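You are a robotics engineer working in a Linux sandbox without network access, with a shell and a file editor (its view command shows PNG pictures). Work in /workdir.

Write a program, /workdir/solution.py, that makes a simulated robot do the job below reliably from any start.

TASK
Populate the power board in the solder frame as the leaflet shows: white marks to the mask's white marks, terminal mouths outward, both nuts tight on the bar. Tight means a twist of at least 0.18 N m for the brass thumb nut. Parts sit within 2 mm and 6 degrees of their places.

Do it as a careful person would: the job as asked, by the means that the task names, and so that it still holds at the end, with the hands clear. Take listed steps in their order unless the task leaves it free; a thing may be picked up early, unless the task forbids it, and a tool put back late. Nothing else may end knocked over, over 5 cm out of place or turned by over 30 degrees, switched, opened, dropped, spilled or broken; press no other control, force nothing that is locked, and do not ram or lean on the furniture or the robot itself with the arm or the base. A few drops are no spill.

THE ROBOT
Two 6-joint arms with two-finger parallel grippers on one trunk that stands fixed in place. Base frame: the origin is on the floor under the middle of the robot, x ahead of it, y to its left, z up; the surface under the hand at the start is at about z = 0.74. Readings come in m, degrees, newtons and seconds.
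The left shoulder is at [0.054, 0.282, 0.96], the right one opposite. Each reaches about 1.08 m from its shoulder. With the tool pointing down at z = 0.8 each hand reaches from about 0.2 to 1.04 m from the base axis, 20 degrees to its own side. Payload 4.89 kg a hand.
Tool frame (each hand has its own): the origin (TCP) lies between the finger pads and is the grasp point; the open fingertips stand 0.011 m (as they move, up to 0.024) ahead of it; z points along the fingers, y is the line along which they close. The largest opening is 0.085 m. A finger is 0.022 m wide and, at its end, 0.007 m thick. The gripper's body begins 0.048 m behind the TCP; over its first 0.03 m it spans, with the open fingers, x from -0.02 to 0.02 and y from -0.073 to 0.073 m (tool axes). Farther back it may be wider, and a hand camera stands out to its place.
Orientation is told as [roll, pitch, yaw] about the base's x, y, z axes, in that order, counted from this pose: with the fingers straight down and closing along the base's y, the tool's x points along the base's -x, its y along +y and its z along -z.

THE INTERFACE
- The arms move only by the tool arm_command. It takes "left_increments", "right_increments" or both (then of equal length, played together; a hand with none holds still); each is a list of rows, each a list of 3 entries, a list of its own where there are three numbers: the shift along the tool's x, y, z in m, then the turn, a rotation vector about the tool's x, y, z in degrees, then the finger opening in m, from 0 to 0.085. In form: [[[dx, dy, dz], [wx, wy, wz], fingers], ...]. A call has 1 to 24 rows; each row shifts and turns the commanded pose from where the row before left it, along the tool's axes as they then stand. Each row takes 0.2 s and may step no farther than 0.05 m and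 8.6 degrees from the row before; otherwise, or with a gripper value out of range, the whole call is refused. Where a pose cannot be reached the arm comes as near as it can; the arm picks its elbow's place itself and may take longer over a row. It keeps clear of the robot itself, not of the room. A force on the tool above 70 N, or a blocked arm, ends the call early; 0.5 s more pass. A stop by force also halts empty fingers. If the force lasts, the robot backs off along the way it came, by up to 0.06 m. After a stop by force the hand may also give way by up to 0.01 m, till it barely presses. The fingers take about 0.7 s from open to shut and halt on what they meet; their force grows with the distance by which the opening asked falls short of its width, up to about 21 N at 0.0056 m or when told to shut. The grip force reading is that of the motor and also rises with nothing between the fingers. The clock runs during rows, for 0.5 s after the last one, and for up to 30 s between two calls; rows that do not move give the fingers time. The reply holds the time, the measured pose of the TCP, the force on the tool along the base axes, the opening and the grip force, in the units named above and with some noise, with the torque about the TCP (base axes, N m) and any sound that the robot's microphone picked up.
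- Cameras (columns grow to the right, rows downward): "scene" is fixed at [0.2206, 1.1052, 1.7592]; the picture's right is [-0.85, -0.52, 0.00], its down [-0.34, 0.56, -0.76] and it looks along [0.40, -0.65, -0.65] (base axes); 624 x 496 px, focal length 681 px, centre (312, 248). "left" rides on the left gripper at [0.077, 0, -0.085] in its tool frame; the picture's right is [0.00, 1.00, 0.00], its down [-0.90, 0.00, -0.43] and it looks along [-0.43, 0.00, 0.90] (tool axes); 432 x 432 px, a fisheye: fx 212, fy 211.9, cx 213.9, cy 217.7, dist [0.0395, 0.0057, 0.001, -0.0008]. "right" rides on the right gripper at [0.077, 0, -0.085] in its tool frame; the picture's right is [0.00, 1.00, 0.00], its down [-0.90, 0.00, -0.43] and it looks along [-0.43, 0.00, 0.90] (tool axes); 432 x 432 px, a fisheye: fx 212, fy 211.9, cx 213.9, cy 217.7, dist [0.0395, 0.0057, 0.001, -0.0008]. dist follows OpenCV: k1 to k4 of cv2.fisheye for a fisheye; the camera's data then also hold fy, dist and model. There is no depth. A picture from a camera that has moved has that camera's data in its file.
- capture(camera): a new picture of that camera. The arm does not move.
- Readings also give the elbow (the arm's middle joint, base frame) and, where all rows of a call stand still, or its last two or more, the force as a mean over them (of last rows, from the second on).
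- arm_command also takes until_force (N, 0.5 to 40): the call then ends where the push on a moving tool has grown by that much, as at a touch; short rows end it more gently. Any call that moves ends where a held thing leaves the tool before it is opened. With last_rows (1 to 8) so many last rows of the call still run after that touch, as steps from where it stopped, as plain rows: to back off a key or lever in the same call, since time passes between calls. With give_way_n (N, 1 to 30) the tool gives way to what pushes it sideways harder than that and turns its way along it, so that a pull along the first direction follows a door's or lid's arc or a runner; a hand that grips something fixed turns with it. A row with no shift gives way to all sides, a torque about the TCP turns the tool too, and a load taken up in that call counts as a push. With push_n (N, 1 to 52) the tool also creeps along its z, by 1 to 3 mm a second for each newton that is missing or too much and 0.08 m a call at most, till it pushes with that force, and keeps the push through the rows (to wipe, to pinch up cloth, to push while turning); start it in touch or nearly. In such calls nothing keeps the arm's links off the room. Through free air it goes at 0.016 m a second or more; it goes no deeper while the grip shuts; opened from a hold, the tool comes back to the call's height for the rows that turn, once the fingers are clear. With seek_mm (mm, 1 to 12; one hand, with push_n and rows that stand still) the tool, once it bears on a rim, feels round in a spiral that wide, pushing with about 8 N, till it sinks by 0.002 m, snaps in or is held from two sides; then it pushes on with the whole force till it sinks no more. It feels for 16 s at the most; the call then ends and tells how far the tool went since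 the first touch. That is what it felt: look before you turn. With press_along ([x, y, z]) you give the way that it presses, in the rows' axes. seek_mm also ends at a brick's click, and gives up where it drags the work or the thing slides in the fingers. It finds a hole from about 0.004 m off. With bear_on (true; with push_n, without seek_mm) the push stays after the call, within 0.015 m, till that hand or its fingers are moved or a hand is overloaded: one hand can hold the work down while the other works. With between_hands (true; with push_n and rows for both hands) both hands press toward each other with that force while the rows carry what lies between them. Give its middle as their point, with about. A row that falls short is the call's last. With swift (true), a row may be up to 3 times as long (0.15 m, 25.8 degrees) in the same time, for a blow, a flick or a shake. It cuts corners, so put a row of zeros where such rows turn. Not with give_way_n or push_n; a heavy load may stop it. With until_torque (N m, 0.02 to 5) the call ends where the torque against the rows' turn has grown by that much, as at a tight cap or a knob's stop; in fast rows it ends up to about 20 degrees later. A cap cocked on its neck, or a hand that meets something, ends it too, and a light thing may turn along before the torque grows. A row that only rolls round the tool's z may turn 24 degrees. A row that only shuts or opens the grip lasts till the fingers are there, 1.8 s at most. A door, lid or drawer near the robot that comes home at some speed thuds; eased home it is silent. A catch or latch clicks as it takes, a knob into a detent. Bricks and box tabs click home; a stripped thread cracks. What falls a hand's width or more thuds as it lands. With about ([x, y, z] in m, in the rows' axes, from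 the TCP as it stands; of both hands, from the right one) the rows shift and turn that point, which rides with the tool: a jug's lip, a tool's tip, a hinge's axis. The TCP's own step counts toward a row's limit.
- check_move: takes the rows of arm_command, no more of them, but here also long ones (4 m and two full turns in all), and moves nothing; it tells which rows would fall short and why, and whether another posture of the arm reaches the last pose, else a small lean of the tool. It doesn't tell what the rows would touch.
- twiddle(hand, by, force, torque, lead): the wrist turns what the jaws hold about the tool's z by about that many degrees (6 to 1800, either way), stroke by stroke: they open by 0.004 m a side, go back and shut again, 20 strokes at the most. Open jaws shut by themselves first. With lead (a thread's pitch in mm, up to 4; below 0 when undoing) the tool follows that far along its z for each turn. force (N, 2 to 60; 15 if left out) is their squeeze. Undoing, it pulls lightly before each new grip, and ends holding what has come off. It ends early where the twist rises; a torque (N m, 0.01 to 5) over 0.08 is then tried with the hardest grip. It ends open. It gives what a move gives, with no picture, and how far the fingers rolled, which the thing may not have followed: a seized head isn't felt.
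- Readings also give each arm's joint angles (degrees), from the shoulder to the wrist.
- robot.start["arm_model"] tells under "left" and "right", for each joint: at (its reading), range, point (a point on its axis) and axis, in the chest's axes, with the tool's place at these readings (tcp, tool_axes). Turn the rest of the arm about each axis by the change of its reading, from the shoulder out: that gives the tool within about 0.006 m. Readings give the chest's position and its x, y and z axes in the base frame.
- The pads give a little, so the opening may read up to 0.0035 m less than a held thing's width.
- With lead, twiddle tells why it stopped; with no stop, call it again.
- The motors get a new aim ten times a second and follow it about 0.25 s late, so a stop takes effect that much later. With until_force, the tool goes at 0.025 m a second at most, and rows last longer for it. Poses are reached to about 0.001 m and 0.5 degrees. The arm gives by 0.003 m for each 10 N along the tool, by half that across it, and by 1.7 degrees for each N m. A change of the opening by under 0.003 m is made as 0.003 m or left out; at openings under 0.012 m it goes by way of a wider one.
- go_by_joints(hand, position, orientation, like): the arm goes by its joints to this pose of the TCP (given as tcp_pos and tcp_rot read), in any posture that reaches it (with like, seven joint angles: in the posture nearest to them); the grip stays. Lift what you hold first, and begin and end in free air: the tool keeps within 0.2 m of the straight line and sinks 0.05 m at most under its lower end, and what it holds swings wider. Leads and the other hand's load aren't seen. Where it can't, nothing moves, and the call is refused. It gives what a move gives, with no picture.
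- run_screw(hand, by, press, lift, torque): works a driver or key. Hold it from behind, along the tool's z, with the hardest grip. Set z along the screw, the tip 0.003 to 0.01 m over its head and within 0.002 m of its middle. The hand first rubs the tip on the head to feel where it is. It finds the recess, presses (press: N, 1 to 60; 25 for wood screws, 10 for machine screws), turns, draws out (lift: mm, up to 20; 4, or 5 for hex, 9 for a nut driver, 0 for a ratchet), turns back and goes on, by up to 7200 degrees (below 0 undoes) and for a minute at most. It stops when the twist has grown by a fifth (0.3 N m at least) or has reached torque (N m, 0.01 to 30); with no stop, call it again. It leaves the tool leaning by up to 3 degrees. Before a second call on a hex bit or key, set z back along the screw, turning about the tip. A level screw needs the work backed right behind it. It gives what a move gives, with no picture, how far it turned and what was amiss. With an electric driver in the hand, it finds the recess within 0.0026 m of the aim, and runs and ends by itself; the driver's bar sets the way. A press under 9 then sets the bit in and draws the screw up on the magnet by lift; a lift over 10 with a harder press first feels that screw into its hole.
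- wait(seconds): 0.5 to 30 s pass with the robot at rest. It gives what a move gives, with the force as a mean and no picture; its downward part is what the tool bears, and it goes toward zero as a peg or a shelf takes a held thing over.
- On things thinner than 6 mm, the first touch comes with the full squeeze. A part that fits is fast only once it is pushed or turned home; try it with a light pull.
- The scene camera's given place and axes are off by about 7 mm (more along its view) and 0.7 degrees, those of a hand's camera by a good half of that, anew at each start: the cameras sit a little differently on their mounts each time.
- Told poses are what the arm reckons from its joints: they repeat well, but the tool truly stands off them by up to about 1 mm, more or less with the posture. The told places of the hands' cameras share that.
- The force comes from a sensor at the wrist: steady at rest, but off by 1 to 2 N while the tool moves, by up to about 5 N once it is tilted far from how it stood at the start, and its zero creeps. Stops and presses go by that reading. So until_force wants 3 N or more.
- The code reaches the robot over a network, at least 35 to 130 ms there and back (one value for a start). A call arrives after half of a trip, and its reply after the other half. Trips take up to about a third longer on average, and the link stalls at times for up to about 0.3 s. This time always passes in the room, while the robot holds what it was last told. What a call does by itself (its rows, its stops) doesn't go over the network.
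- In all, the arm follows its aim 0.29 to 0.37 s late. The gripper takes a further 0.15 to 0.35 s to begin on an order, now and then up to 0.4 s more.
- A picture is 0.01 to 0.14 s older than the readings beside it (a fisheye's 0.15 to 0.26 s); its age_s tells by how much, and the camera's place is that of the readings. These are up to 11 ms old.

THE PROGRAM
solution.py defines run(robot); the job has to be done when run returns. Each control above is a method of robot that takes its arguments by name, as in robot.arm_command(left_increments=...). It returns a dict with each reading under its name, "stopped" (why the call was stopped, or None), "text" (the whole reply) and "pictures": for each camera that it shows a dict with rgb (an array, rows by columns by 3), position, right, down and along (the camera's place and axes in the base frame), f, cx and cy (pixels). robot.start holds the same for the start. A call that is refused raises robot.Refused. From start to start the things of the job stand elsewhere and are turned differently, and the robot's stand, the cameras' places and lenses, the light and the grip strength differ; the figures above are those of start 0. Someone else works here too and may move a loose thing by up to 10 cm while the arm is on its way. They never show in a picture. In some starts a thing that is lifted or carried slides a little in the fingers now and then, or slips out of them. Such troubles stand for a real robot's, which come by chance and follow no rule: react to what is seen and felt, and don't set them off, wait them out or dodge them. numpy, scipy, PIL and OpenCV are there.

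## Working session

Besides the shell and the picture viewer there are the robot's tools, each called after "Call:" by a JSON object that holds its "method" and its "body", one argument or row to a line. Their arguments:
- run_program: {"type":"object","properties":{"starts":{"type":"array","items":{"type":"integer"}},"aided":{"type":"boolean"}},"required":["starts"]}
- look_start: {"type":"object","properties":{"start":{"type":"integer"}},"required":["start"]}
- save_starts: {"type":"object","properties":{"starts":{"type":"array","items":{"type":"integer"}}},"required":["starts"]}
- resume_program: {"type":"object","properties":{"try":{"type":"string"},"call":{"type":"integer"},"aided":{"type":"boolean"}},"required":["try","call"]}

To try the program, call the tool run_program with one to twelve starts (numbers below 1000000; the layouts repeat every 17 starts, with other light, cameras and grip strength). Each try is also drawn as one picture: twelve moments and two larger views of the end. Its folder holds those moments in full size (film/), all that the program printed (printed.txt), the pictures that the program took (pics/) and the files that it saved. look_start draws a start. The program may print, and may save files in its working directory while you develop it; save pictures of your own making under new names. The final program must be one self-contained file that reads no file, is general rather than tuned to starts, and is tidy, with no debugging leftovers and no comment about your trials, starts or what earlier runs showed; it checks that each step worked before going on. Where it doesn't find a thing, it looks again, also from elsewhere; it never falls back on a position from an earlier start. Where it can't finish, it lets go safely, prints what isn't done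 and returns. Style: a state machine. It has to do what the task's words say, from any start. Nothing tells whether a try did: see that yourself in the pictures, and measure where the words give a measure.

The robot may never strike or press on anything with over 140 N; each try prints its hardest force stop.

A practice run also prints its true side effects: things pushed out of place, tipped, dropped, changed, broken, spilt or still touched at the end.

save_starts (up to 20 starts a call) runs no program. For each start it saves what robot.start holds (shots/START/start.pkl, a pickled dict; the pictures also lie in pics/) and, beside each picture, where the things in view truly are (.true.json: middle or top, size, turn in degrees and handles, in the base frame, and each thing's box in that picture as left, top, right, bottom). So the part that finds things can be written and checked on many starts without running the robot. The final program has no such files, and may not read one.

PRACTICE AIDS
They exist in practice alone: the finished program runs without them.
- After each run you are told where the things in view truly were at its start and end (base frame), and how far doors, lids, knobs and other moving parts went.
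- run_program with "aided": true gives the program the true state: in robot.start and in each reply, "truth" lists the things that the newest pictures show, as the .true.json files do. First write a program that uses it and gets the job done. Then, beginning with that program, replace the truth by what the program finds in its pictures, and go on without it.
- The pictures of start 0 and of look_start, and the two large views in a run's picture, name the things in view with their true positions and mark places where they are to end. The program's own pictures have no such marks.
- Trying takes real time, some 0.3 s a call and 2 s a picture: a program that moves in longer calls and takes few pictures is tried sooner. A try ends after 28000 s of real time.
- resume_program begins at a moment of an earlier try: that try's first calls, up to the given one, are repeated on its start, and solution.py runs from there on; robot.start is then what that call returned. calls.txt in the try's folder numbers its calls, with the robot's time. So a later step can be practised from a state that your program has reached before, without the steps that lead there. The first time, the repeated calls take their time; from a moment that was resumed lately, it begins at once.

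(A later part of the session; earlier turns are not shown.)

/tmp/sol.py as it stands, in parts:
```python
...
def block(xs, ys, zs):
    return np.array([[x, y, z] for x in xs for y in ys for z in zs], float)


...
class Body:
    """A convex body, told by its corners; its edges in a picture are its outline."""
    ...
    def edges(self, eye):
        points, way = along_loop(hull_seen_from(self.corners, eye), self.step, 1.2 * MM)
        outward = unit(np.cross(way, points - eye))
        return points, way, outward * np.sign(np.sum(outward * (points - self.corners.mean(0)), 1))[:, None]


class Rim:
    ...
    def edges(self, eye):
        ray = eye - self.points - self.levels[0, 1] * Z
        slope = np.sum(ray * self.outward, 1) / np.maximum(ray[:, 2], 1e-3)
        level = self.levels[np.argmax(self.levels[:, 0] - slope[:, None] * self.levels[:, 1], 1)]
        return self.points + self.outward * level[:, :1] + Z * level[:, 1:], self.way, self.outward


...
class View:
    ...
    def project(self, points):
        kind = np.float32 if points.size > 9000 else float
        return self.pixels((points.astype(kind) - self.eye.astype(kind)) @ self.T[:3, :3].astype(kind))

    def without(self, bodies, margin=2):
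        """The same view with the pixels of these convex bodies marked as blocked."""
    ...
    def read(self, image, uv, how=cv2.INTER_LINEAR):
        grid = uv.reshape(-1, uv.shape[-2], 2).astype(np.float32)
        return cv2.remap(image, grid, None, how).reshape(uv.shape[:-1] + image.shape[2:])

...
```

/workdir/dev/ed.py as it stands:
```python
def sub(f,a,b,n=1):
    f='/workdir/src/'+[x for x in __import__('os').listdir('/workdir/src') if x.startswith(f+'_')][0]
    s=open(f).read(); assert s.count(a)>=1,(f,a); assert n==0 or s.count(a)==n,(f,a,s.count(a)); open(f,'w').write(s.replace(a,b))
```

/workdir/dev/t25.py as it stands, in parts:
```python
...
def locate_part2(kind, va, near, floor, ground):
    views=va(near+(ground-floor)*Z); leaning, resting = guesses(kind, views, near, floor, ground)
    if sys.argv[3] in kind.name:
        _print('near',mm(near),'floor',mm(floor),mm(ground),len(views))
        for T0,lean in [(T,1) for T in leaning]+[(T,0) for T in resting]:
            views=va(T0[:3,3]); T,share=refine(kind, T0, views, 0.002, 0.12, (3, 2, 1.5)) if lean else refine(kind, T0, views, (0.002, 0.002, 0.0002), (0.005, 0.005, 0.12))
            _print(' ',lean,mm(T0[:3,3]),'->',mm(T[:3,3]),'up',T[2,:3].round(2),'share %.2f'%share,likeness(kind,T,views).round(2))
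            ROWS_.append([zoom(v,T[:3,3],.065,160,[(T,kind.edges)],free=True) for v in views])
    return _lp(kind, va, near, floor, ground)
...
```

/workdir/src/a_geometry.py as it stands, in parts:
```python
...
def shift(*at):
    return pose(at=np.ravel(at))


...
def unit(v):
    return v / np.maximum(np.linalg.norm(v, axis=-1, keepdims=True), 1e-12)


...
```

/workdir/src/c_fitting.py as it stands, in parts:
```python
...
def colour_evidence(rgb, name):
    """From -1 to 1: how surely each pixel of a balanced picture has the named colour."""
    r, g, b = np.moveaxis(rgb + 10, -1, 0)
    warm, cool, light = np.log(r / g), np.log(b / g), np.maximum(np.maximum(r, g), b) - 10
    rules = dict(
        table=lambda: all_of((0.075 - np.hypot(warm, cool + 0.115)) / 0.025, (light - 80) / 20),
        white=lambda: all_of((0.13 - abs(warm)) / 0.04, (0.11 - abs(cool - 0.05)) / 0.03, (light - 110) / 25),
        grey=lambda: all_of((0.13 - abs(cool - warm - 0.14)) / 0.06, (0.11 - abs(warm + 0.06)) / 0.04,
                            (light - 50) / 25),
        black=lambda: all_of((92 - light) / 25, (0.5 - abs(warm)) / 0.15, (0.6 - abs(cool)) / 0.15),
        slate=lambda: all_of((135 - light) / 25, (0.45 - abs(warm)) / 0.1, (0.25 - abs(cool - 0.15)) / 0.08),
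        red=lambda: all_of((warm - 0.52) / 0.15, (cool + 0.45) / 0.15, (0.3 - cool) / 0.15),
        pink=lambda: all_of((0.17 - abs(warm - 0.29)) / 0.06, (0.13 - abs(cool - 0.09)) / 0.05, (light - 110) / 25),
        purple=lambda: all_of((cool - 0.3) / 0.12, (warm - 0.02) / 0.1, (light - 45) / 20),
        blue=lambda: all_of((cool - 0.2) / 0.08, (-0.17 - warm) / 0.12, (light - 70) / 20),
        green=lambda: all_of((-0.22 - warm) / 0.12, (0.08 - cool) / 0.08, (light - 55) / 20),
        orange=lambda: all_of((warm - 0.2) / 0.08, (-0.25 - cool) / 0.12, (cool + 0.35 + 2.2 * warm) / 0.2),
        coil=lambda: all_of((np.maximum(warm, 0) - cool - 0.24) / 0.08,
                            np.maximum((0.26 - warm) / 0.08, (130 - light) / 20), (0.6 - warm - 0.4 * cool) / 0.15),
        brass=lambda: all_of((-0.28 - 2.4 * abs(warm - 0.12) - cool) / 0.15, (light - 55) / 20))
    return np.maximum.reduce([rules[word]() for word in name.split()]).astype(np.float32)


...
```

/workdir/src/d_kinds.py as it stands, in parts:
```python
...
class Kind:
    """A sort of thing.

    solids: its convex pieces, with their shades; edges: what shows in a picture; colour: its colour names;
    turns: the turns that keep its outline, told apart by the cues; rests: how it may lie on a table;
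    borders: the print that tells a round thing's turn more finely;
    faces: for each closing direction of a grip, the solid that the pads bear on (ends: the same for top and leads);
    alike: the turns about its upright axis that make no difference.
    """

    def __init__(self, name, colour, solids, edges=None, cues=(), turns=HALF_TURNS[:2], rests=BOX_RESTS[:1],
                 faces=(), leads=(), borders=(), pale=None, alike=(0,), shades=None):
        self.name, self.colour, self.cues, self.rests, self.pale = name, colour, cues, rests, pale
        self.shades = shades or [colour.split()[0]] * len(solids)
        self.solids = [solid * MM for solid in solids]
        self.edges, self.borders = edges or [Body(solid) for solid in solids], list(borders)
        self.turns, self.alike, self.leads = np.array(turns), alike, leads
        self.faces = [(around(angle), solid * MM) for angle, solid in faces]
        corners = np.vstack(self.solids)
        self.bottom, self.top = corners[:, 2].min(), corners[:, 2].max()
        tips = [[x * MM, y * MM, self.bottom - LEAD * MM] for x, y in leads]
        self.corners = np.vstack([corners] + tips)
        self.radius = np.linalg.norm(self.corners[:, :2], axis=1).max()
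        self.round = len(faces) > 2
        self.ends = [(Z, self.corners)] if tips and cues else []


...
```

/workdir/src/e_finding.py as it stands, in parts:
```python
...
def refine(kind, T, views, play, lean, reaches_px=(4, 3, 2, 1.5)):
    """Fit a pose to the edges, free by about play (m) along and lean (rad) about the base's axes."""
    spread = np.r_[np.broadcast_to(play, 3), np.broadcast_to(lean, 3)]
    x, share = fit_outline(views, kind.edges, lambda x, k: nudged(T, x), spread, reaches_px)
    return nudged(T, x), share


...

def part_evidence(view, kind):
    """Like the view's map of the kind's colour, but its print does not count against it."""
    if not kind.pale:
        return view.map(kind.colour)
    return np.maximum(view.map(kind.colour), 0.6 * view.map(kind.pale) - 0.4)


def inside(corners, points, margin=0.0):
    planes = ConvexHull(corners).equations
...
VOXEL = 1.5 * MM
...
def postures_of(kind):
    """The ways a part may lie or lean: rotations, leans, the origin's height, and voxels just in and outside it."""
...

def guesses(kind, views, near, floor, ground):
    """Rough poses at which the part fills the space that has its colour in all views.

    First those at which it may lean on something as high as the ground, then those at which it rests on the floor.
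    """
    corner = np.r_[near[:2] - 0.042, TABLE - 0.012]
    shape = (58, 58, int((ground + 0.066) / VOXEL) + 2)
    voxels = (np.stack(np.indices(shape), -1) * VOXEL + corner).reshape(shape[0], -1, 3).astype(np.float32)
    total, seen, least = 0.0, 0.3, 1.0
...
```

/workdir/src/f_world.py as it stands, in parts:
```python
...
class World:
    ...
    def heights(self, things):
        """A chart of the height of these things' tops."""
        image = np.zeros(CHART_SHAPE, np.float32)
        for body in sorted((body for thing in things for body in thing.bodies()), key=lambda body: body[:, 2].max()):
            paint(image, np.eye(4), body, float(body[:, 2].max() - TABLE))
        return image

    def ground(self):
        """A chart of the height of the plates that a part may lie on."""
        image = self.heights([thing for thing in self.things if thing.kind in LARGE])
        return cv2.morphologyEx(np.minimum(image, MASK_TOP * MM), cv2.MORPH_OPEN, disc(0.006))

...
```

View /workdir/v/a.png

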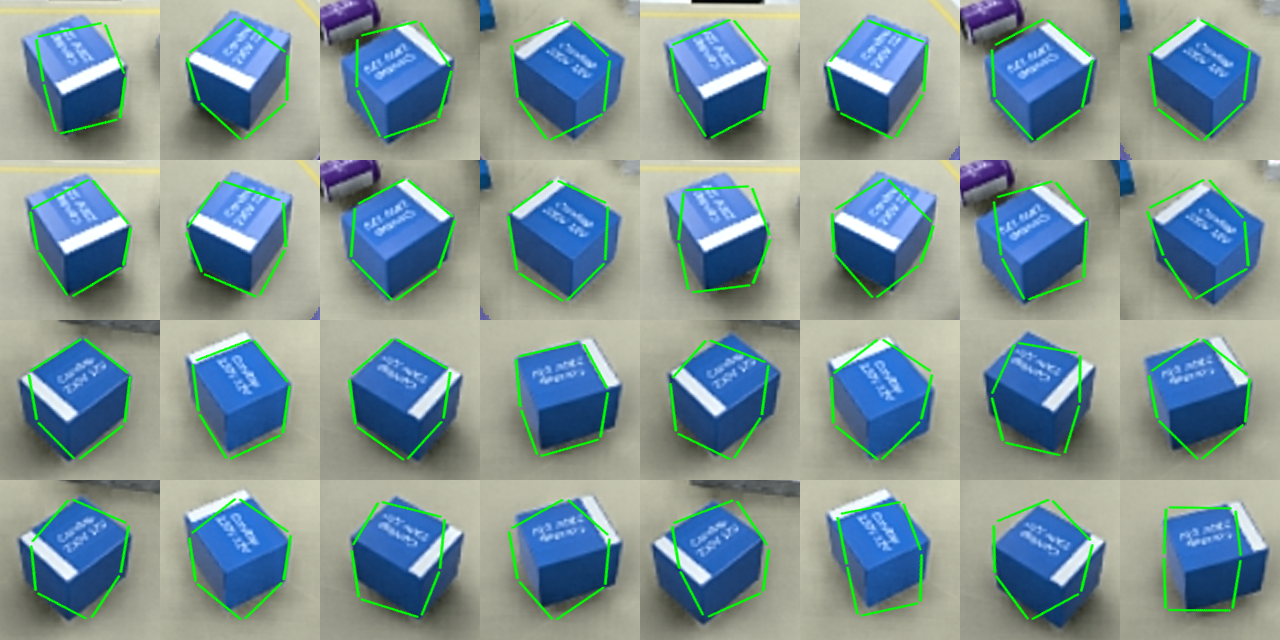

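```bash
cd /workdir; grep -n "part_evidence\|\.pale\|pale=" src/*.py | cut -c1-150; python3 - <<'E'
exec(open('dev/ed.py').read())
sub('c','''    """From -1 to 1: how surely each pixel of a balanced picture has the named colour."""''',
'''    """From -1 to 1: how surely each pixel of a balanced picture has one of the named colours.

    A name that ends in "?" is that of a print: it counts neither for a pixel nor against it.
    """''')
sub('c','''    return np.maximum.reduce([rules[word]() for word in name.split()]).astype(np.float32)''',
'''    return np.maximum.reduce([0.6 * rules[word[:-1]]() - 0.4 if word.endswith("?") else rules[word]()
                              for word in name.split()]).astype(np.float32)''')
sub('d','''borders=(), pale=None, alike''','''borders=(), pale="", alike''')
sub('d','''        self.name, self.colour, self.cues, self.rests, self.pale = name, colour, cues, rests, pale
''','''        self.name, self.colour, self.cues, self.rests = name, colour, cues, rests
        self.printed = " ".join([colour] + [word + "?" for word in pale.split()])
''')
sub('d','''    solids: its convex pieces, with their shades; edges: what shows in a picture; colour: its colour names;
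''','''    solids: its convex pieces, with their shades; edges: what shows in a picture;
    colour: its colour names; pale: those of its print and its glints;
''')
sub('e','''def part_evidence(view, kind):
    """Like the view's map of the kind's colour, but its print does not count against it."""
    if not kind.pale:
        return view.map(kind.colour)
    return np.maximum(view.map(kind.colour), 0.6 * view.map(kind.pale) - 0.4)


''','')
s=open('src/e_finding.py').read()
s=s[:s.index('def guesses(')]+'''class Fill:
    """How well a part, in each of its postures, fills the space near a point that has its colour in all views."""

    def __init__(self, kind, views, near, floor, ground):
        self.kind, self.views, self.floor, self.ground = kind, views, floor, ground
        self.corner, shape = np.r_[near[:2] - 0.042, TABLE - 0.012], (58, 58, int((ground + 0.066) / VOXEL) + 2)
        voxels = (np.stack(np.indices(shape), -1) * VOXEL + self.corner).reshape(shape[0], -1, 3).astype(np.float32)
        total, seen, least = 0.0, 0.3, np.where(voxels[..., 2] < TABLE + floor, -1, 1)
        for view in views:
            uv = view.project(voxels)
            value, clear = view.read(view.map(kind.printed), uv), view.clear(uv)
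            total, seen, least = total + value * clear, seen + clear, np.minimum(least, np.where(clear, value, 1))
        self.fill, self.spill = (total / seen).ravel().astype(np.float32), least.ravel().astype(np.float32)
        self.strides = np.array([shape[1] * shape[2], shape[2], 1], np.int32)
        self.area = block(*[range(20, 38, 2)] * 2, range(shape[2])).astype(np.int32)
        self.rotations, self.leans, self.heights, self.within, self.without = postures_of(kind)

    def best_place(self, k, cells, low, high):
        """The score and the pose at the best of these cells for posture k, its foot between two heights."""
        lift = self.corner[2] + cells[:, 2] * VOXEL - TABLE - self.heights[k]
        cells = cells[(lift > low - VOXEL / 2) & (lift <= high + VOXEL / 2)]
        if not len(cells):
            return -9.0, np.eye(4)
        start = (cells @ self.strides)[:, None]
        score = (self.fill.take(start + self.within[k] @ self.strides, mode="clip").mean(1)
                 - 0.5 * self.spill.take(start + self.without[k] @ self.strides, mode="clip").mean(1))
        at = self.corner + cells[np.argmax(score)] * VOXEL
        at[2] = TABLE + self.heights[k] + low if low == high else at[2]
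        return score.max() - 0.002 * self.leans[k], shift(at) @ self.rotations[k]

    def best_few(self, poses, shifts, count):
        """Of these poses, each with its best shift: the unlike ones whose outlines suit the pictures best."""
        scores = np.array([likeness(self.kind, T, self.views, shifts).mean(0) for T in poses])
        chosen = []
        for k in np.argsort(-scores.max(1)):
            T = shift(shifts[np.argmax(scores[k])]) @ poses[k]
            if len(chosen) < count and all(outline_gap(self.kind, T, other) > 0.0028 for other in chosen):
                chosen.append(T)
        return chosen

    def resting(self):
        """Rough poses at which the part lies flat on the floor or on the ground beside it, or stands on its leads."""
        kind, floors = self.kind, (self.floor, self.ground)[:1 + (self.ground > self.floor + 0.004)]
        rests = list(product(floors, kind.rests)) + [(self.floor + LEAD * MM, kind.rests[0])] * (not kind.round)
        poses = [self.best_place(k, self.area, height, height)[1] for k in np.flatnonzero(self.leans == 0)
                 for height, rest in rests if np.allclose(self.rotations[k][2], rest[2])]
        return self.best_few(poses, block(*[range(-3, 4)] * 2, [0]) * VOXEL, 4)

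    def leaning(self):
        """Rough poses at which the part may lean on something as high as the ground."""
        span = (-0.0015, self.ground + 0.006)
        T = max((self.best_place(k, self.area, *span) for k in np.flatnonzero(self.leans == 0)), key=itemgetter(0))[1]
        cells = (np.round((T[:3, 3] - self.corner) / VOXEL) + block(*[range(-3, 4)] * 3)).astype(np.int32)
        places = sorted((self.best_place(k, cells, *span) for k in range(len(self.leans))), key=itemgetter(0))
        return self.best_few([T for _, T in places[-60:]], block(*[range(-1, 2)] * 3) * VOXEL, 4)


def outline_gap(kind, A, B, ways=unit(np.random.default_rng(1).normal(size=(60, 3)))):
    """How far apart the surfaces of a part at two poses lie at most."""
    a, b = ((put(T, np.vstack(kind.solids)) @ ways.T).max(0) for T in (A, B))
    return abs(a - b).max()


def likeness(kind, T, views, shifts=0 * Z):
    """For each view (and each shift of the part), from -1 to 1: does its colour fill its outline and end there?"""
    hull, marks = Body(np.vstack([edge.corners for edge in kind.edges]) / MM, step=2.0), []
    for view in views:
        points, _, outward = hull.edges(put(inv(T), view.eye))
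        rings = np.stack([points * 0.3, points * 0.65, points - 1.5 * MM * outward, points + 2.2 * MM * outward])
        uv = view.project(put(T, rings) + shifts[..., None, None, :])
        value, clear = view.read(view.map(kind.printed), uv), view.clear(uv)
        marks.append(np.sum(value * clear * [[0.15], [0.2], [0.3], [-0.35]], (-2, -1))
                     / len(points) / np.maximum(clear.mean((-2, -1)), 0.5))
    return np.array(marks)


def locate_part(kind, views_at, near, floor, ground):
    """The best pose of a part of this kind near a point, and its merit (above 1 for a good fit).

    views_at(point) gives the views with all that may hide a thing at that point marked as blocked.
    """
    def fit(T, bonus, *freedom):
        views = views_at(T[:3, 3])
        T, share = refine(kind, T, views, *freedom)
        return T, share + bonus + likeness(kind, T, views).mean()

    fill = Fill(kind, views_at(near + (ground - floor) * Z), near, floor, ground)
    fits = [fit(T, 0.1, (0.002, 0.002, 0.0002), (0.005, 0.005, 0.12)) for T in fill.resting()]
    if 0.6 < max(merit for _, merit in fits) < 1.65:
        fits += [fit(T, 0.0, 0.002, 0.12, (3, 2, 1.5)) for T in fill.leaning()]
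    return max(fits, key=itemgetter(1))
'''
open('src/e_finding.py','w').write(s)
s=open('dev/t25.py').read()
s=s.replace("leaning, resting = guesses(kind, views, near, floor, ground)","f=Fill(kind, views, near, floor, ground); leaning, resting = f.leaning(), f.resting()")
open('dev/t25.py','w').write(s)
E
python3 dev/t25.py 021_start6 398 trans | tail -9;  python3 dev/t25.py 021_start6 368 trans | tail -9; python3 dev/t25.py 023_start10 370 trans | tail -10;  python3 dev/t25.py 023_start7 364 film | tail -9
```

```text
src/d_kinds.py:128:                 faces=(), leads=(), borders=(), pale=None, alike=(0,), shades=None):
src/d_kinds.py:129:        self.name, self.colour, self.cues, self.rests, self.pale = name, colour, cues, rests, pale
src/d_kinds.py:158:                [(angle, body) for angle in range(0, 180, 15)], leads, borders, pale="white black")
src/d_kinds.py:169:                pale="orange green", alike=(0, 180))
src/d_kinds.py:194:                 [band_cue(29, 14, 11)], pale="white")
src/d_kinds.py:196:                       [band_cue(33, 28, 13.5)], [turn(X, a) @ T for a in (0, 90) for T in HALF_TURNS], pale="white")
src/d_kinds.py:199:                     s * Y, 35.0) for s in (1, -1)], pale="pink white", alike=(0, 180))
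src/e_finding.py:112:def part_evidence(view, kind):
src/e_finding.py:114:    if not kind.pale:
src/e_finding.py:116:    return np.maximum(view.map(kind.colour), 0.6 * view.map(kind.pale) - 0.4)
src/e_finding.py:155:        value, clear = view.read(part_evidence(view, kind), uv), view.clear(uv)
src/e_finding.py:205:        value, clear = view.read(part_evidence(view, kind), uv), view.clear(uv)
  1 [652.5  -8.  758. ] -> [651.4  -8.2 757.9] up [ 0.   -0.01  1.  ] share 0.96 [0.74 0.72 0.94 0.95]
  1 [652.5  -6.5 758. ] -> [651.4  -8.2 757.9] up [-0. -0.  1.] share 0.96 [0.74 0.72 0.94 0.95]
  1 [651.   -8.  756.5] -> [651.4  -8.2 757.9] up [ 0.   -0.01  1.  ] share 0.95 [0.74 0.72 0.94 0.95]
  1 [651.  -8. 755.] -> [651.3  -8.2 757.9] up [ 0. -0.  1.] share 0.96 [0.73 0.72 0.94 0.95]
  0 [651.  -8. 758.] -> [651.4  -8.2 757.9] up [ 0. -0.  1.] share 0.97 [0.73 0.72 0.94 0.95]
  0 [651.   -8.  756.5] -> [651.1  -9.3 756.5] up [-1.   -0.   -0.01] share 0.45 [0.59 0.6  0.68 0.71]
  0 [652.5  -8.  758. ] -> [651.4  -8.2 757.9] up [ 0. -0.  1.] share 0.97 [0.73 0.72 0.94 0.95]
  0 [651.   -9.5 754. ] -> [651.4  -8.5 753.7] up [0. 1. 0.] share 0.53 [0.58 0.59 0.68 0.68]
plan
  1 [755.5 589.5 758. ] -> [755.  589.1 757.9] up [0. 0. 1.] share 0.97 [0.91 0.85 0.91 0.84]
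  1 [754.  589.5 756.5] -> [755.  589.1 757.9] up [0. 0. 1.] share 0.97 [0.91 0.85 0.91 0.84]
  1 [754.  589.5 758. ] -> [755.  589.1 757.9] up [0. 0. 1.] share 0.97 [0.91 0.85 0.91 0.84]
  1 [755.5 589.5 758. ] -> [755.  589.1 757.9] up [0. 0. 1.] share 0.98 [0.91 0.85 0.91 0.84]
  0 [754.  589.5 758. ] -> [755.  589.1 757.9] up [0. 0. 1.] share 0.98 [0.91 0.85 0.91 0.84]
  0 [755.5 588.  758. ] -> [755.1 589.1 757.9] up [0. 0. 1.] share 0.98 [0.91 0.85 0.91 0.84]
  0 [755.5 589.5 756.5] -> [756.9 589.5 756.6] up [-1. -0. -0.] share 0.48 [0.66 0.69 0.63 0.66]
  0 [755.5 589.5 756.5] -> [756.9 589.5 756.6] up [-1. -0. -0.] share 0.48 [0.66 0.68 0.63 0.66]
plan
near [694. 422. 748.] floor 0.0 0.0 4
  1 [694. 422. 761.] -> [694.1 421.7 759.6] up [ 0.31 -0.    0.95] share 0.93 [0.88 0.67 0.8  0.7 ]
  1 [692.5 422.  761. ] -> [694.  421.7 759.6] up [ 0.31 -0.    0.95] share 0.94 [0.88 0.67 0.8  0.7 ]
  1 [692.5 422.  761. ] -> [694.  421.7 759.7] up [0.31 0.   0.95] share 0.94 [0.88 0.67 0.8  0.7 ]
  1 [692.5 422.  761. ] -> [693.4 421.7 762. ] up [-0.07 -0.33  0.94] share 0.39 [0.72 0.48 0.67 0.62]
  0 [692.5 420.5 758. ] -> [693.3 420.5 758. ] up [0. 0. 1.] share 0.36 [0.67 0.49 0.74 0.62]
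  0 [692.5 422.  758. ] -> [692.9 421.9 757.7] up [0. 0. 1.] share 0.40 [0.72 0.57 0.63 0.52]
  0 [694.  423.5 758. ] -> [694.  424.2 757.9] up [-0. -0.  1.] share 0.34 [0.69 0.56 0.56 0.52]
  0 [692.5 420.5 758. ] -> [694.6 419.7 757.8] up [-0.  0.  1.] share 0.39 [0.62 0.43 0.7  0.62]
plan
  1 [648.  216.5 747.5] -> [648.2 216.9 746.1] up [-0.03  1.   -0.03] share 0.83 [0.75 0.78 0.78 0.76]
  1 [648.  216.5 747.5] -> [648.2 216.9 746.1] up [-0.02  1.   -0.03] share 0.83 [0.75 0.78 0.78 0.76]
  1 [648.  218.  747.5] -> [648.3 217.1 746.4] up [0.09 0.96 0.28] share 0.62 [0.7  0.71 0.78 0.73]
  1 [648.  218.  747.5] -> [648.2 216.9 746.1] up [-0.03  1.   -0.03] share 0.82 [0.75 0.78 0.78 0.76]
  0 [648.  216.5 746. ] -> [648.1 216.9 746. ] up [-0.  1. -0.] share 0.82 [0.76 0.79 0.78 0.76]
  0 [648.  216.5 751. ] -> [648.1 216.5 750.9] up [-0.  0.  1.] share 0.32 [0.65 0.65 0.51 0.66]
  0 [648. 218. 751.] -> [648.2 218.  750.9] up [-0. -0.  1.] share 0.28 [0.66 0.54 0.55 0.63]
  0 [649.5 216.5 746. ] -> [649.1 215.6 745.9] up [-0.  1.  0.] share 0.37 [0.59 0.52 0.49 0.55]
plan
```

```bash
cd /workdir; wc -l src/*.py; cat dev/cfg.py; cat dev/build.sh; ls runs | tail -20
```

```text
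    85 src/a_geometry.py
    78 src/b_robot_model.py
   251 src/c_fitting.py
   263 src/d_kinds.py
   227 src/e_finding.py
   332 src/f_world.py
   235 src/g_arm.py
   361 src/h_grips.py
   563 src/i_job.py
  2395 total
CROPS=True
SKIP=6
STOP=lambda j,name,rob: j.setbacks>6 or rob.clock>2900
#!/bin/bash
# build.sh [out]: the self-contained program
cd /workdir; python3 - "$@" <<'P'
import glob,re,sys
parts=[open(f).read().strip('\n') for f in sorted(glob.glob('src/[a-z]_*.py'))]
open(sys.argv[1] if len(sys.argv)>1 else 'solution.py','w').write('\n\n\n'.join(parts)+'\n')
P
019_start0
020_start0
020_start1
020_start2
020_start4
020_start5
020_start6
021_start0
021_start1
021_start2
021_start4
021_start5
021_start6
022_start0
023_start10
023_start11
023_start4
023_start7
023_start8
023_start9
```

```bash
cd /workdir; cat src/i_job.py | sed -n 1,420p
```

```text
# ---------------------------------------------------------------- the job, as a state machine

SNUG, TIGHT = 0.12, 0.2
HOME = 2.3 * MM
MOST_TRIES, MOST_SURVEYS = 14, 8


class Step:
    """One thing to put in: the leaflet's step that it belongs to, its kind and its pose in the frame."""

    def __init__(self, stage, kind, at, height, yaw=0):
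        self.stage, self.kind = stage, kind
        self.seat = flat(at[0] * MM, at[1] * MM, height, yaw)
        self.tries = 0

    def goals(self, frame):
        return [frame.T @ self.seat @ turn(Z, yaw) for yaw in self.kind.alike]


def leaflet_steps():
    steps = [Step(2, BOARD, (0, 0), LEDGE * MM), Step(3, MASK, (0, 0), PLATE_TOP * MM)]
    steps += [Step(stage, kind, at, BOARD_TOP * MM - kind.bottom, yaw) for stage, kind, at, yaw in WINDOWS]
    steps += [Step(8, BAR, (0, POSTS[0][1]), SHOULDER * MM)]
    return steps + [Step(9, NUT, at, BAR_TOP * MM + THREAD - NUT.bottom) for at in POSTS]


def overlap(thing, T, kind, margin):
    """Does a thing, seen from above, reach into the outline of another kind at pose T?"""
    other = Thing(kind, T)
    return any(a.distance(point) < margin for a, b in ((thing, other), (other, thing))
               for point in [b.at, *put(b.T, b.kind.corners[::max(len(b.kind.corners) // 24, 1)])])


class Job:
    """Each state is a method that does one thing, checks it and names the next state."""

    def __init__(self, robot):
        self.world = World()
        self.arms = {side: Arm(robot, side, self.world) for side in SIDES}
        for side, arm in self.arms.items():
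            arm.partner = self.arms[other_side(side)]
        self.todo = leaflet_steps()
        self.state, self.surveys, self.setbacks = "calibrate", 0, 0
        self.thing = self.arm = self.grip = self.goal = self.spot = self.station = self.passing = self.release = None
        self.aside, self.passes, self.presses, self.stroke, self.turned = False, 0, 0, None, 0

    def run(self):
        while self.state != "done":
            try:
                self.state = getattr(self, self.state)()
            except (Setback, self.arms["left"].robot.Refused) as trouble:
                print(f"Setback in state {self.state}: {trouble}")
                self.setbacks += 1
                self.state = ("done" if self.setbacks > 45 else "finish" if self.setbacks > 40
                              else "find_dropped" if isinstance(trouble, Dropped) else "recover")

    @property
    def step(self):
        return self.todo[0]

    def goals(self):
        """The poses that the thing at hand is on its way to."""
        return [self.spot] if self.spot is not None else self.step.goals(self.world.frame)

    def use(self, arm):
        arm.partner.park()
        self.arm = arm
        return arm

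    def pictures(self, target, distance, count, sides=SIDES, facing=0 * Z):
        """Views of a point from several sides, by the arm that is better placed for it."""
        offers = [(*choose_gazes(self.world, side, target, distance, count, facing), self.arms[side]) for side in sides]
        tools, _, arm = max(offers, key=lambda offer: offer[1] + 0.5 * (offer[2] is self.arm))
        arm.partner.park()
        arm.opening, views = WIDEST, []
        for T in tools[::-1] if posture(arm.side, arm.T)["roll"] > 0 else tools:
            arm.travel(T, LOW)
            views.append(arm.look())
        self.arm = self.arm if self.arm and self.arm.held else arm
        return views

    def overview(self, shifted=0.0):
        views = []
        for arm, columns in zip(self.arms.values(), ((0.4, 0.62, 0.18), (-0.26, -0.48, -0.04))):
            self.use(arm).opening = WIDEST
            for x, tilt, row in ((0.73, 0, columns), (1.0, 12, sorted(columns, key=abs))):
                for y in row:
                    arm.travel(within_reach(arm.side, gaze(np.array([x, y + shifted, TABLE]), 0, tilt, 0.27), 0.01))
                    views.append(arm.look())
        return views

    # ---- finding out where things are

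    def calibrate(self):
        """Find the frame, and on it how each camera truly sits on its hand."""
        self.surveys += 1
        views = self.overview(0.03 * (self.surveys - 1))
        self.world.map_table(views)
        T, score = match_flat(FRAME, chart(views, PLATE_TOP * MM, FRAME.colour))
        for arm in list(self.arms.values())[::-1]:
            around_frame = self.pictures(T[:3, 3] + 0.15 * (arm.rest[1, 3] - T[1, 3]) * Y, 0.17, 6, [arm.side])
            share, T, mount = fit_mount(T, around_frame)
            if score < 0.25 or share < 0.58:
                return "calibrate" if self.surveys < 3 else "finish"
            arm.mount, arm.blur = mount, 2
            views += around_frame
            for view in views:
                view.mount(view.arm.mount)
        self.world.things = [Thing(FRAME, orient(FRAME, T, around_frame)[0], FINE)]
        self.world.map_table(views)
        self.take_stock(views)
        return "choose"

    def take_stock(self, views):
        world = self.world
        world.things = [thing for thing in world.things if thing.kind is FRAME or thing.seat is not None]
        for kind in (FOAM, BAR, MASK, BOARD):
            if not world.all(kind):
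                world.find_large(kind, views, HEIGHTS if self.step.kind is kind and self.step.tries else (0.0,))
        world.find_parts(views, world.frame.at, 2.0)
        if self.step.kind in PARTS and all(thing.kind is not self.step.kind for thing in world.loose_parts()):
            world.suspect(self.step.kind, views, world.frame.at, 2.0)
        self.station = choose_station(world)

    def survey(self):
        """Look over the whole table again, from other places."""
        self.surveys += 1
        if self.surveys > MOST_SURVEYS:
            return "finish"
        views = self.overview(0.05 * (self.surveys % 3 - 1))
        views += self.pictures(self.world.frame.at, 0.17, 3)
        self.find_frame_in(views)
        self.take_stock(views)
        return "choose"

    def find_frame_in(self, views):
        world = self.world
        if world.fit_frame(views_of(world.frame.at, views), True):
            return True
        masked = any(mask.seat is not None for mask in world.all(MASK))
        kind = MASK if masked else FRAME
        T, score = match_flat(kind, chart(views, (MASK_TOP if masked else PLATE_TOP) * MM, kind.colour))
        was = world.frame.T
        world.move_frame(min(level(T, 0.0) @ FRAME.turns, key=lambda turned: angle_between(turned, was)))
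        if score > 0.15 and world.fit_frame(views_of(world.frame.at, views), True):
            return True
        world.move_frame(was)
        return False

    def find_frame(self):
        """The frame is not where it was: look for it with a free hand."""
        busy = [arm for arm in self.arms.values() if arm.held]
        sides = [busy[0].partner.side] if busy else SIDES
        self.step.tries += 1
        if self.find_frame_in(self.pictures(self.world.frame.at, 0.2, 3, sides)) and self.step.tries < MOST_TRIES:
            return "carry" if busy else "choose"
        return "set_down" if busy else "survey"

    def choose(self):
        """Choose the thing for the leaflet's next step."""
        self.aside, self.spot = False, None
        if not self.todo or self.step.tries >= MOST_TRIES:
            return "finish"
        self.step.tries += 1
        kind, loose = self.step.kind, [thing for thing in self.world.things if thing.seat is None]
        needed = sum(step.kind is kind for step in self.todo)
        fitting = sorted((thing for thing in loose if thing.kind is kind), key=lambda thing: -thing.merit)[:needed]
        unsure = [thing for thing in loose if thing.kind in PARTS and thing.doubt > FINE
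                  and thing.kind.shades[0] == kind.shades[0]]
        if not fitting + unsure:
            return "survey"
        if self.step.tries % 4 == 0:
            fitting = fitting[::-1]
        self.thing = (fitting + sorted(unsure, key=lambda thing: thing.merit))[0]
        return "look"

    def look(self):
        """Close-ups of the thing and of what lies around it."""
        world, thing = self.world, self.thing
        if thing.kind in LARGE:
            views = self.pictures(thing.at, 0.18, 3)
            if world.fit_loose(thing, views) < 0.5:
                world.find_large(thing.kind, views, HEIGHTS)
                return "choose"
            thing.T, thing.doubt = orient(thing.kind, thing.T, views, 0.2)[0], FINE
            world.renew(views, thing.at, thing.kind.radius + 0.02)
            return "plan"
        views = self.pictures(thing.at, 0.145, 4)
        if (world.in_window(thing) or thing.at[2] > TABLE + BAR_TOP * MM) and world.fit_sunk(thing, views, True):
            return "plan"
        world.things.remove(thing)
        world.renew(views, thing.at, 0.06)
        found = [other for other in world.loose_parts() if other.distance(thing.at) < 0.012 and other.doubt == FINE
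                 and other.kind is thing.kind and world.fit_part(other, views)]
        if not found:
            return "choose"
        thing = self.thing = min(found, key=lambda other: other.distance(thing.at))
        for end in (1, -1):
            if thing.sureness < 0.45:
                views += self.pictures(thing.at, 0.13, 2, facing=end * thing.T[:3, 2 - (abs(thing.T[2, 2]) > 0.9)])
                world.fit_part(thing, views[-5:])
                thing.T, thing.sureness = orient(thing.kind, thing.T, world.unhidden(views, thing.at, thing))
        return "plan" if self.aside or thing.kind is self.step.kind else "choose"

    # ---- moving a thing

    def plan(self):
        """Choose a hand and a grip; first clear away what is in the way, or move the thing to a better place."""
        world, thing = self.world, self.thing
        self.spot, self.passes, self.presses = None, 0, 0
        goals = [] if self.aside else self.goals()
        others = [other for other in world.loose_parts() if other is not thing]
        for nut in world.all(NUT) if goals and thing.kind is NUT else ():
            if apart(nut.T, goals[0]) < THREAD + 3 * MM:
                self.thing = nut
                return "take_nut"
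        blockers = [other for other in others if goals and overlap(other, goals[0], thing.kind, 0.004)
                    or thing.kind in LARGE and overlap(other, thing.T, thing.kind, -0.002)]
        station = self.station if thing.kind in PARTS else None
        plan = None
        if not blockers:
            plan = goals and plan_carry(world, thing, grips_for(thing), goals, station)
            if not plan or plan[0] < 0.3:
                self.spot, plan = plan_shift(world, thing, grips_for(thing), goals, station) or (None, plan)
            if not plan and thing.kind in PARTS:
                shifts = (plan_shift(world, thing, grips, [], None) for grips in last_resorts(thing))
                self.spot, plan = next(filter(None, shifts), (None, None))
        if not plan:
            near = sorted((other for other in others if thing.distance(other.at) < 0.045),
                          key=lambda other: thing.distance(other.at))
            if self.aside or not blockers + near:
                return "choose"
            self.thing, self.aside = (blockers + near)[self.step.tries // 3 % len(blockers or near)], True
            return "look"
        self.use(self.arms[plan[1]])
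        self.grip = plan[2]
        return "pick"

    def pick(self):
        """Come over the thing, make sure that it is still there, take it and lift it."""
        arm, thing, width = self.arm, self.thing, self.grip.widths[0]
        relief, goal = Relief(self.world, thing.at, thing), thing.T @ self.grip.tools
        plays = np.array([0.012, 0.009, 0.007, PICK_PLAY]) + 2 * self.grip.rake
        play = next((play for play in plays if relief.room(goal, gripper_points(width, play))[0] > MM), plays[-1])
        arm.opening = float(min(width + play, WIDEST))
        arm.travel(within_reach(arm.side, goal[0] @ shift(0, 0, -0.04)))
        if not self.world.in_window(thing) and not self.world.confirm(thing, arm.look()):
            return "look_again"
        goal = thing.T @ self.grip.tools[0]
        arm.follow([within_reach(arm.side, goal @ shift(0, 0, -0.028))])
        if arm.feel(goal) > 3 * MM or not arm.shut(thing, width):
            arm.fingers(width + play)
            arm.back_off(0.035)
            return "look_again"
        arm.rise()
        share, _ = arm.fit_grip([arm.look()], marks=self.spot is None)
        return "carry" if share > 0.55 else "inspect"

    def look_again(self):
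        self.step.tries += 1
        return "look" if self.step.tries < MOST_TRIES else "finish"

    def carry(self):
        """Decide from how the thing sits in the fingers: put it down with this grip, or pass it to the other hand."""
        arm, goals = self.arm, self.goals()
        held, relief = Grips([inv(arm.grip)], [arm.width], [1.0]), Relief(self.world, goals[0][:3, 3], self.thing)
        value, which = rate_place(arm.side, goals, held, relief, -0.3 * MM if self.spot is None else -3 * MM, 0.0)
        self.passing = None
        if self.thing.kind in PARTS and self.spot is None and self.passes < 3 and value[0] < (-0.9 if self.passes else -0.4):
            grips = grips_of(self.thing.kind, False)
            pair = best_handover(arm.side, held, np.zeros(1), grips,
                                 rate_place(arm.partner.side, goals, grips, relief)[0], self.station)
            if pair and pair[0] > value[0] + 0.8:
                self.passing = (grips[[pair[2]]], pair[3])
                return "hand_over"
        if value[0] < NO_WAY / 2:
            return "set_down"
        self.goal = inv(self.world.frame.T) @ goals[which[0]]
        return "put_in" if self.spot is None else "put_aside"

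    def inspect(self):
        """Hold the thing before the other hand's camera to see how it sits in the fingers."""
        arm, other = self.arm, self.arm.partner
        views = [arm.look()]
        middle = arm.grip[:3, 3]
        for side, roll in ((1, 90), (-1, 90), (1, -90), (-1, -90)) if self.thing.kind in PARTS else ():
            lens = shift(middle) @ axes(Z * side, unit(Y * side - 0.2 * Z)) @ turn(Z, roll) @ shift(0, 0.017, -0.15)
            lens[:3, :3] = Rotation.from_matrix(lens[:3, :3]).as_matrix()
            tools = [shift(-middle), shift(-middle) @ lens @ inv(pose(LENS_AXES, LENS))]
            T = meeting(*(tools if arm.side == "left" else tools[::-1]), self.station)
            if T is not None and grippers_clear((inv(tools[0]) @ tools[1])[None], arm.width, 0.076)[0]:
                arm.travel(T @ tools[0])
                views, other.opening = [arm.look()], WIDEST
                other.travel(T @ tools[1] @ shift(0, 0, -0.08), still=0)
                other.follow([T @ tools[1]], still=2)
                views.append(other.look())
                other.back_off(0.08)
                break
        share, _ = arm.fit_grip(views, wide=True, marks=self.spot is None)
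        other.park()
        return "carry" if share > 0.5 else "set_down"

    def hand_over(self):
        """Pass the thing to the other hand, which takes it as it has to go in."""
        giver, taker, thing = self.arm, self.arm.partner, self.thing
        (grip, T), self.passes = self.passing, self.passes + 1
        planned, width = giver.grip, grip.widths[0]
        giver.travel(T @ inv(planned))
        views = [giver.look()]
        taker.opening = float(width + 8 * MM)
        taker.travel(T @ grip.tools[0] @ shift(0, 0, -0.1), still=0)
        taker.follow([T @ grip.tools[0] @ shift(0, 0, -0.04)], still=2)
        share, offset = giver.fit_grip(views + [taker.look()])
        goal = shift(offset) @ thing.T @ grip.tools[0]
        clear = grippers_clear((inv(giver.T) @ thing.T @ grip.tools[0] @ shift(0, 0, -1.5 * MM))[None], giver.width, width)
        if share < 0.5 or not clear[0] and outline_gap(thing.kind, planned, giver.grip) > 1.5 * MM \
                or angle_between(planned, giver.grip) > 20:
            taker.back_off(0.07)
            taker.park()
            return "inspect" if share < 0.5 else "carry"
        taker.follow([goal @ shift(0, 0, -0.025)])
        short = taker.feel(goal, 3.5)
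        thing.T = shift(offset) @ thing.T
        if short > 3 * MM or not taker.shut(thing, width):
            taker.fingers(width + 8 * MM)
            taker.back_off(0.1)
            taker.park()
            return "inspect"
        giver.let_go(8 * MM)
        self.arm = taker
        giver.back_off(0.04)
        share, _ = taker.fit_grip([taker.look(), giver.look()])
        giver.back_off(0.06)
        giver.park()
        return "carry" if share > 0.5 else "inspect"

    def put_in(self):
        """Look at the frame and the grip once more from above the place, then lower the thing and feel it home."""
        world, arm, thing = self.world, self.arm, self.thing
        was, grip = world.frame.T @ self.goal @ inv(arm.grip), arm.grip
        arm.travel(arm.lifted(was))
        view = arm.look()
        if arm.fit_grip([view])[0] < 0.5 or outline_gap(thing.kind, grip, arm.grip) > 2.5 * MM:
            self.presses += 1
            return "inspect" if self.presses < 5 else "set_down"
        if thing.kind not in (BOARD, MASK) and not world.fit_frame([view]):
            return "find_frame"
        goal = world.frame.T @ self.goal @ inv(arm.grip)
        if apart(goal, was) > 4 * MM or angle_between(goal, was) > 15:
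            return "carry"
        arm.follow([arm.lifted(goal, SAFE - 0.006)])
        if self.seat(goal):
            self.release = (arm, inv(world.frame.T) @ arm.T)
            arm.let_go()
            arm.rise()
            if thing.kind is NUT:
                thing.T = world.frame.T @ self.goal
            return "take_nut" if thing.kind is NUT else "check"
        arm.rise()
        self.presses += 1
        return "set_down" if self.presses > 3 else "find_frame" if thing.kind in LARGE else "inspect"

    def seat(self, goal):
        """Lower the held thing until it bears, and feel for the way in if it bears too high."""
        arm = self.arm

        def height():
            return arm.T[2, 3] - goal[2, 3]

        down = (-arm.T[2, :3]).tolist()
        arm.feel(raised(goal, -1.5 * MM))
        if HOME < height() < 0.016:
            arm.feel(raised(goal, -1.5 * MM), 8.0)
        if HOME < height() < 6 * MM and self.thing.kind.borders:
            axis, start = shift(self.thing.at), arm.aim
            for yaw in (6, 12, -6, -12, 18, -18):
                arm.follow([raised(axis @ turn(Z, yaw) @ inv(axis) @ start, 0.5 * MM)])
                arm.feel(raised(arm.aim, goal[2, 3] - arm.aim[2, 3] - 1.5 * MM))
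                if height() < HOME:
                    break
        if HOME < height() < 0.016:
            arm.send([], still=3, push_n=8, seek_mm=3, press_along=down)
        return -6 * MM < height() < HOME

    def check(self):
        """See that the thing sits in its place, right way round."""
        world, thing, kind = self.world, self.thing, self.thing.kind
        marked = (world.frame.T @ self.goal)[:3, :3] @ (-X if kind.borders else -Y if kind is TERMINAL else 0 * Z)
        for close in (True,) if marked.any() else (False, True):
            views = self.pictures(thing.at + 0.004 * Z, 0.135, 3, facing=marked) if close else [self.arm.look()]
            off = world.misplacement(thing, self.goal, views)
            limit = 20 if kind is NUT else 3.2 if kind.borders and self.presses < 3 else 5.0
            if off and off[0] < 1.8 * MM and off[1] < limit and (close or thing.sureness > 0.3):
                thing.seat, thing.doubt = self.goal, SEATED
                world.move_frame(world.frame.T)
                self.todo.pop(0)
                return "choose"
        self.presses += 1
        if off and kind.borders and off[0] < 1.8 * MM and off[1] < 30 and self.presses < 6:
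            return "straighten"
        return "look_again"

    def straighten(self):
        """Take a round part again where it was let go, and turn it in its window until mark meets mark."""
        world, thing = self.world, self.thing
        arm, tool = self.use(self.release[0]), world.frame.T @ self.release[1]
        arm.opening = float(arm.width + 4 * MM)
        arm.travel(arm.lifted(raised(tool, 0.03)))
        arm.feel(tool)
        if arm.shut(thing, arm.width):
            axis, yaw = shift(thing.at), yaw_of(world.frame.T @ self.goal @ inv(thing.T))
            arm.follow([axis @ turn(Z, yaw * k / 4) @ inv(axis) @ arm.aim for k in (1, 2, 3, 4)], still=2)
        arm.let_go()
        arm.rise()
        return "check"

    def put_aside(self):
        """Put the thing down on a free spot."""
```

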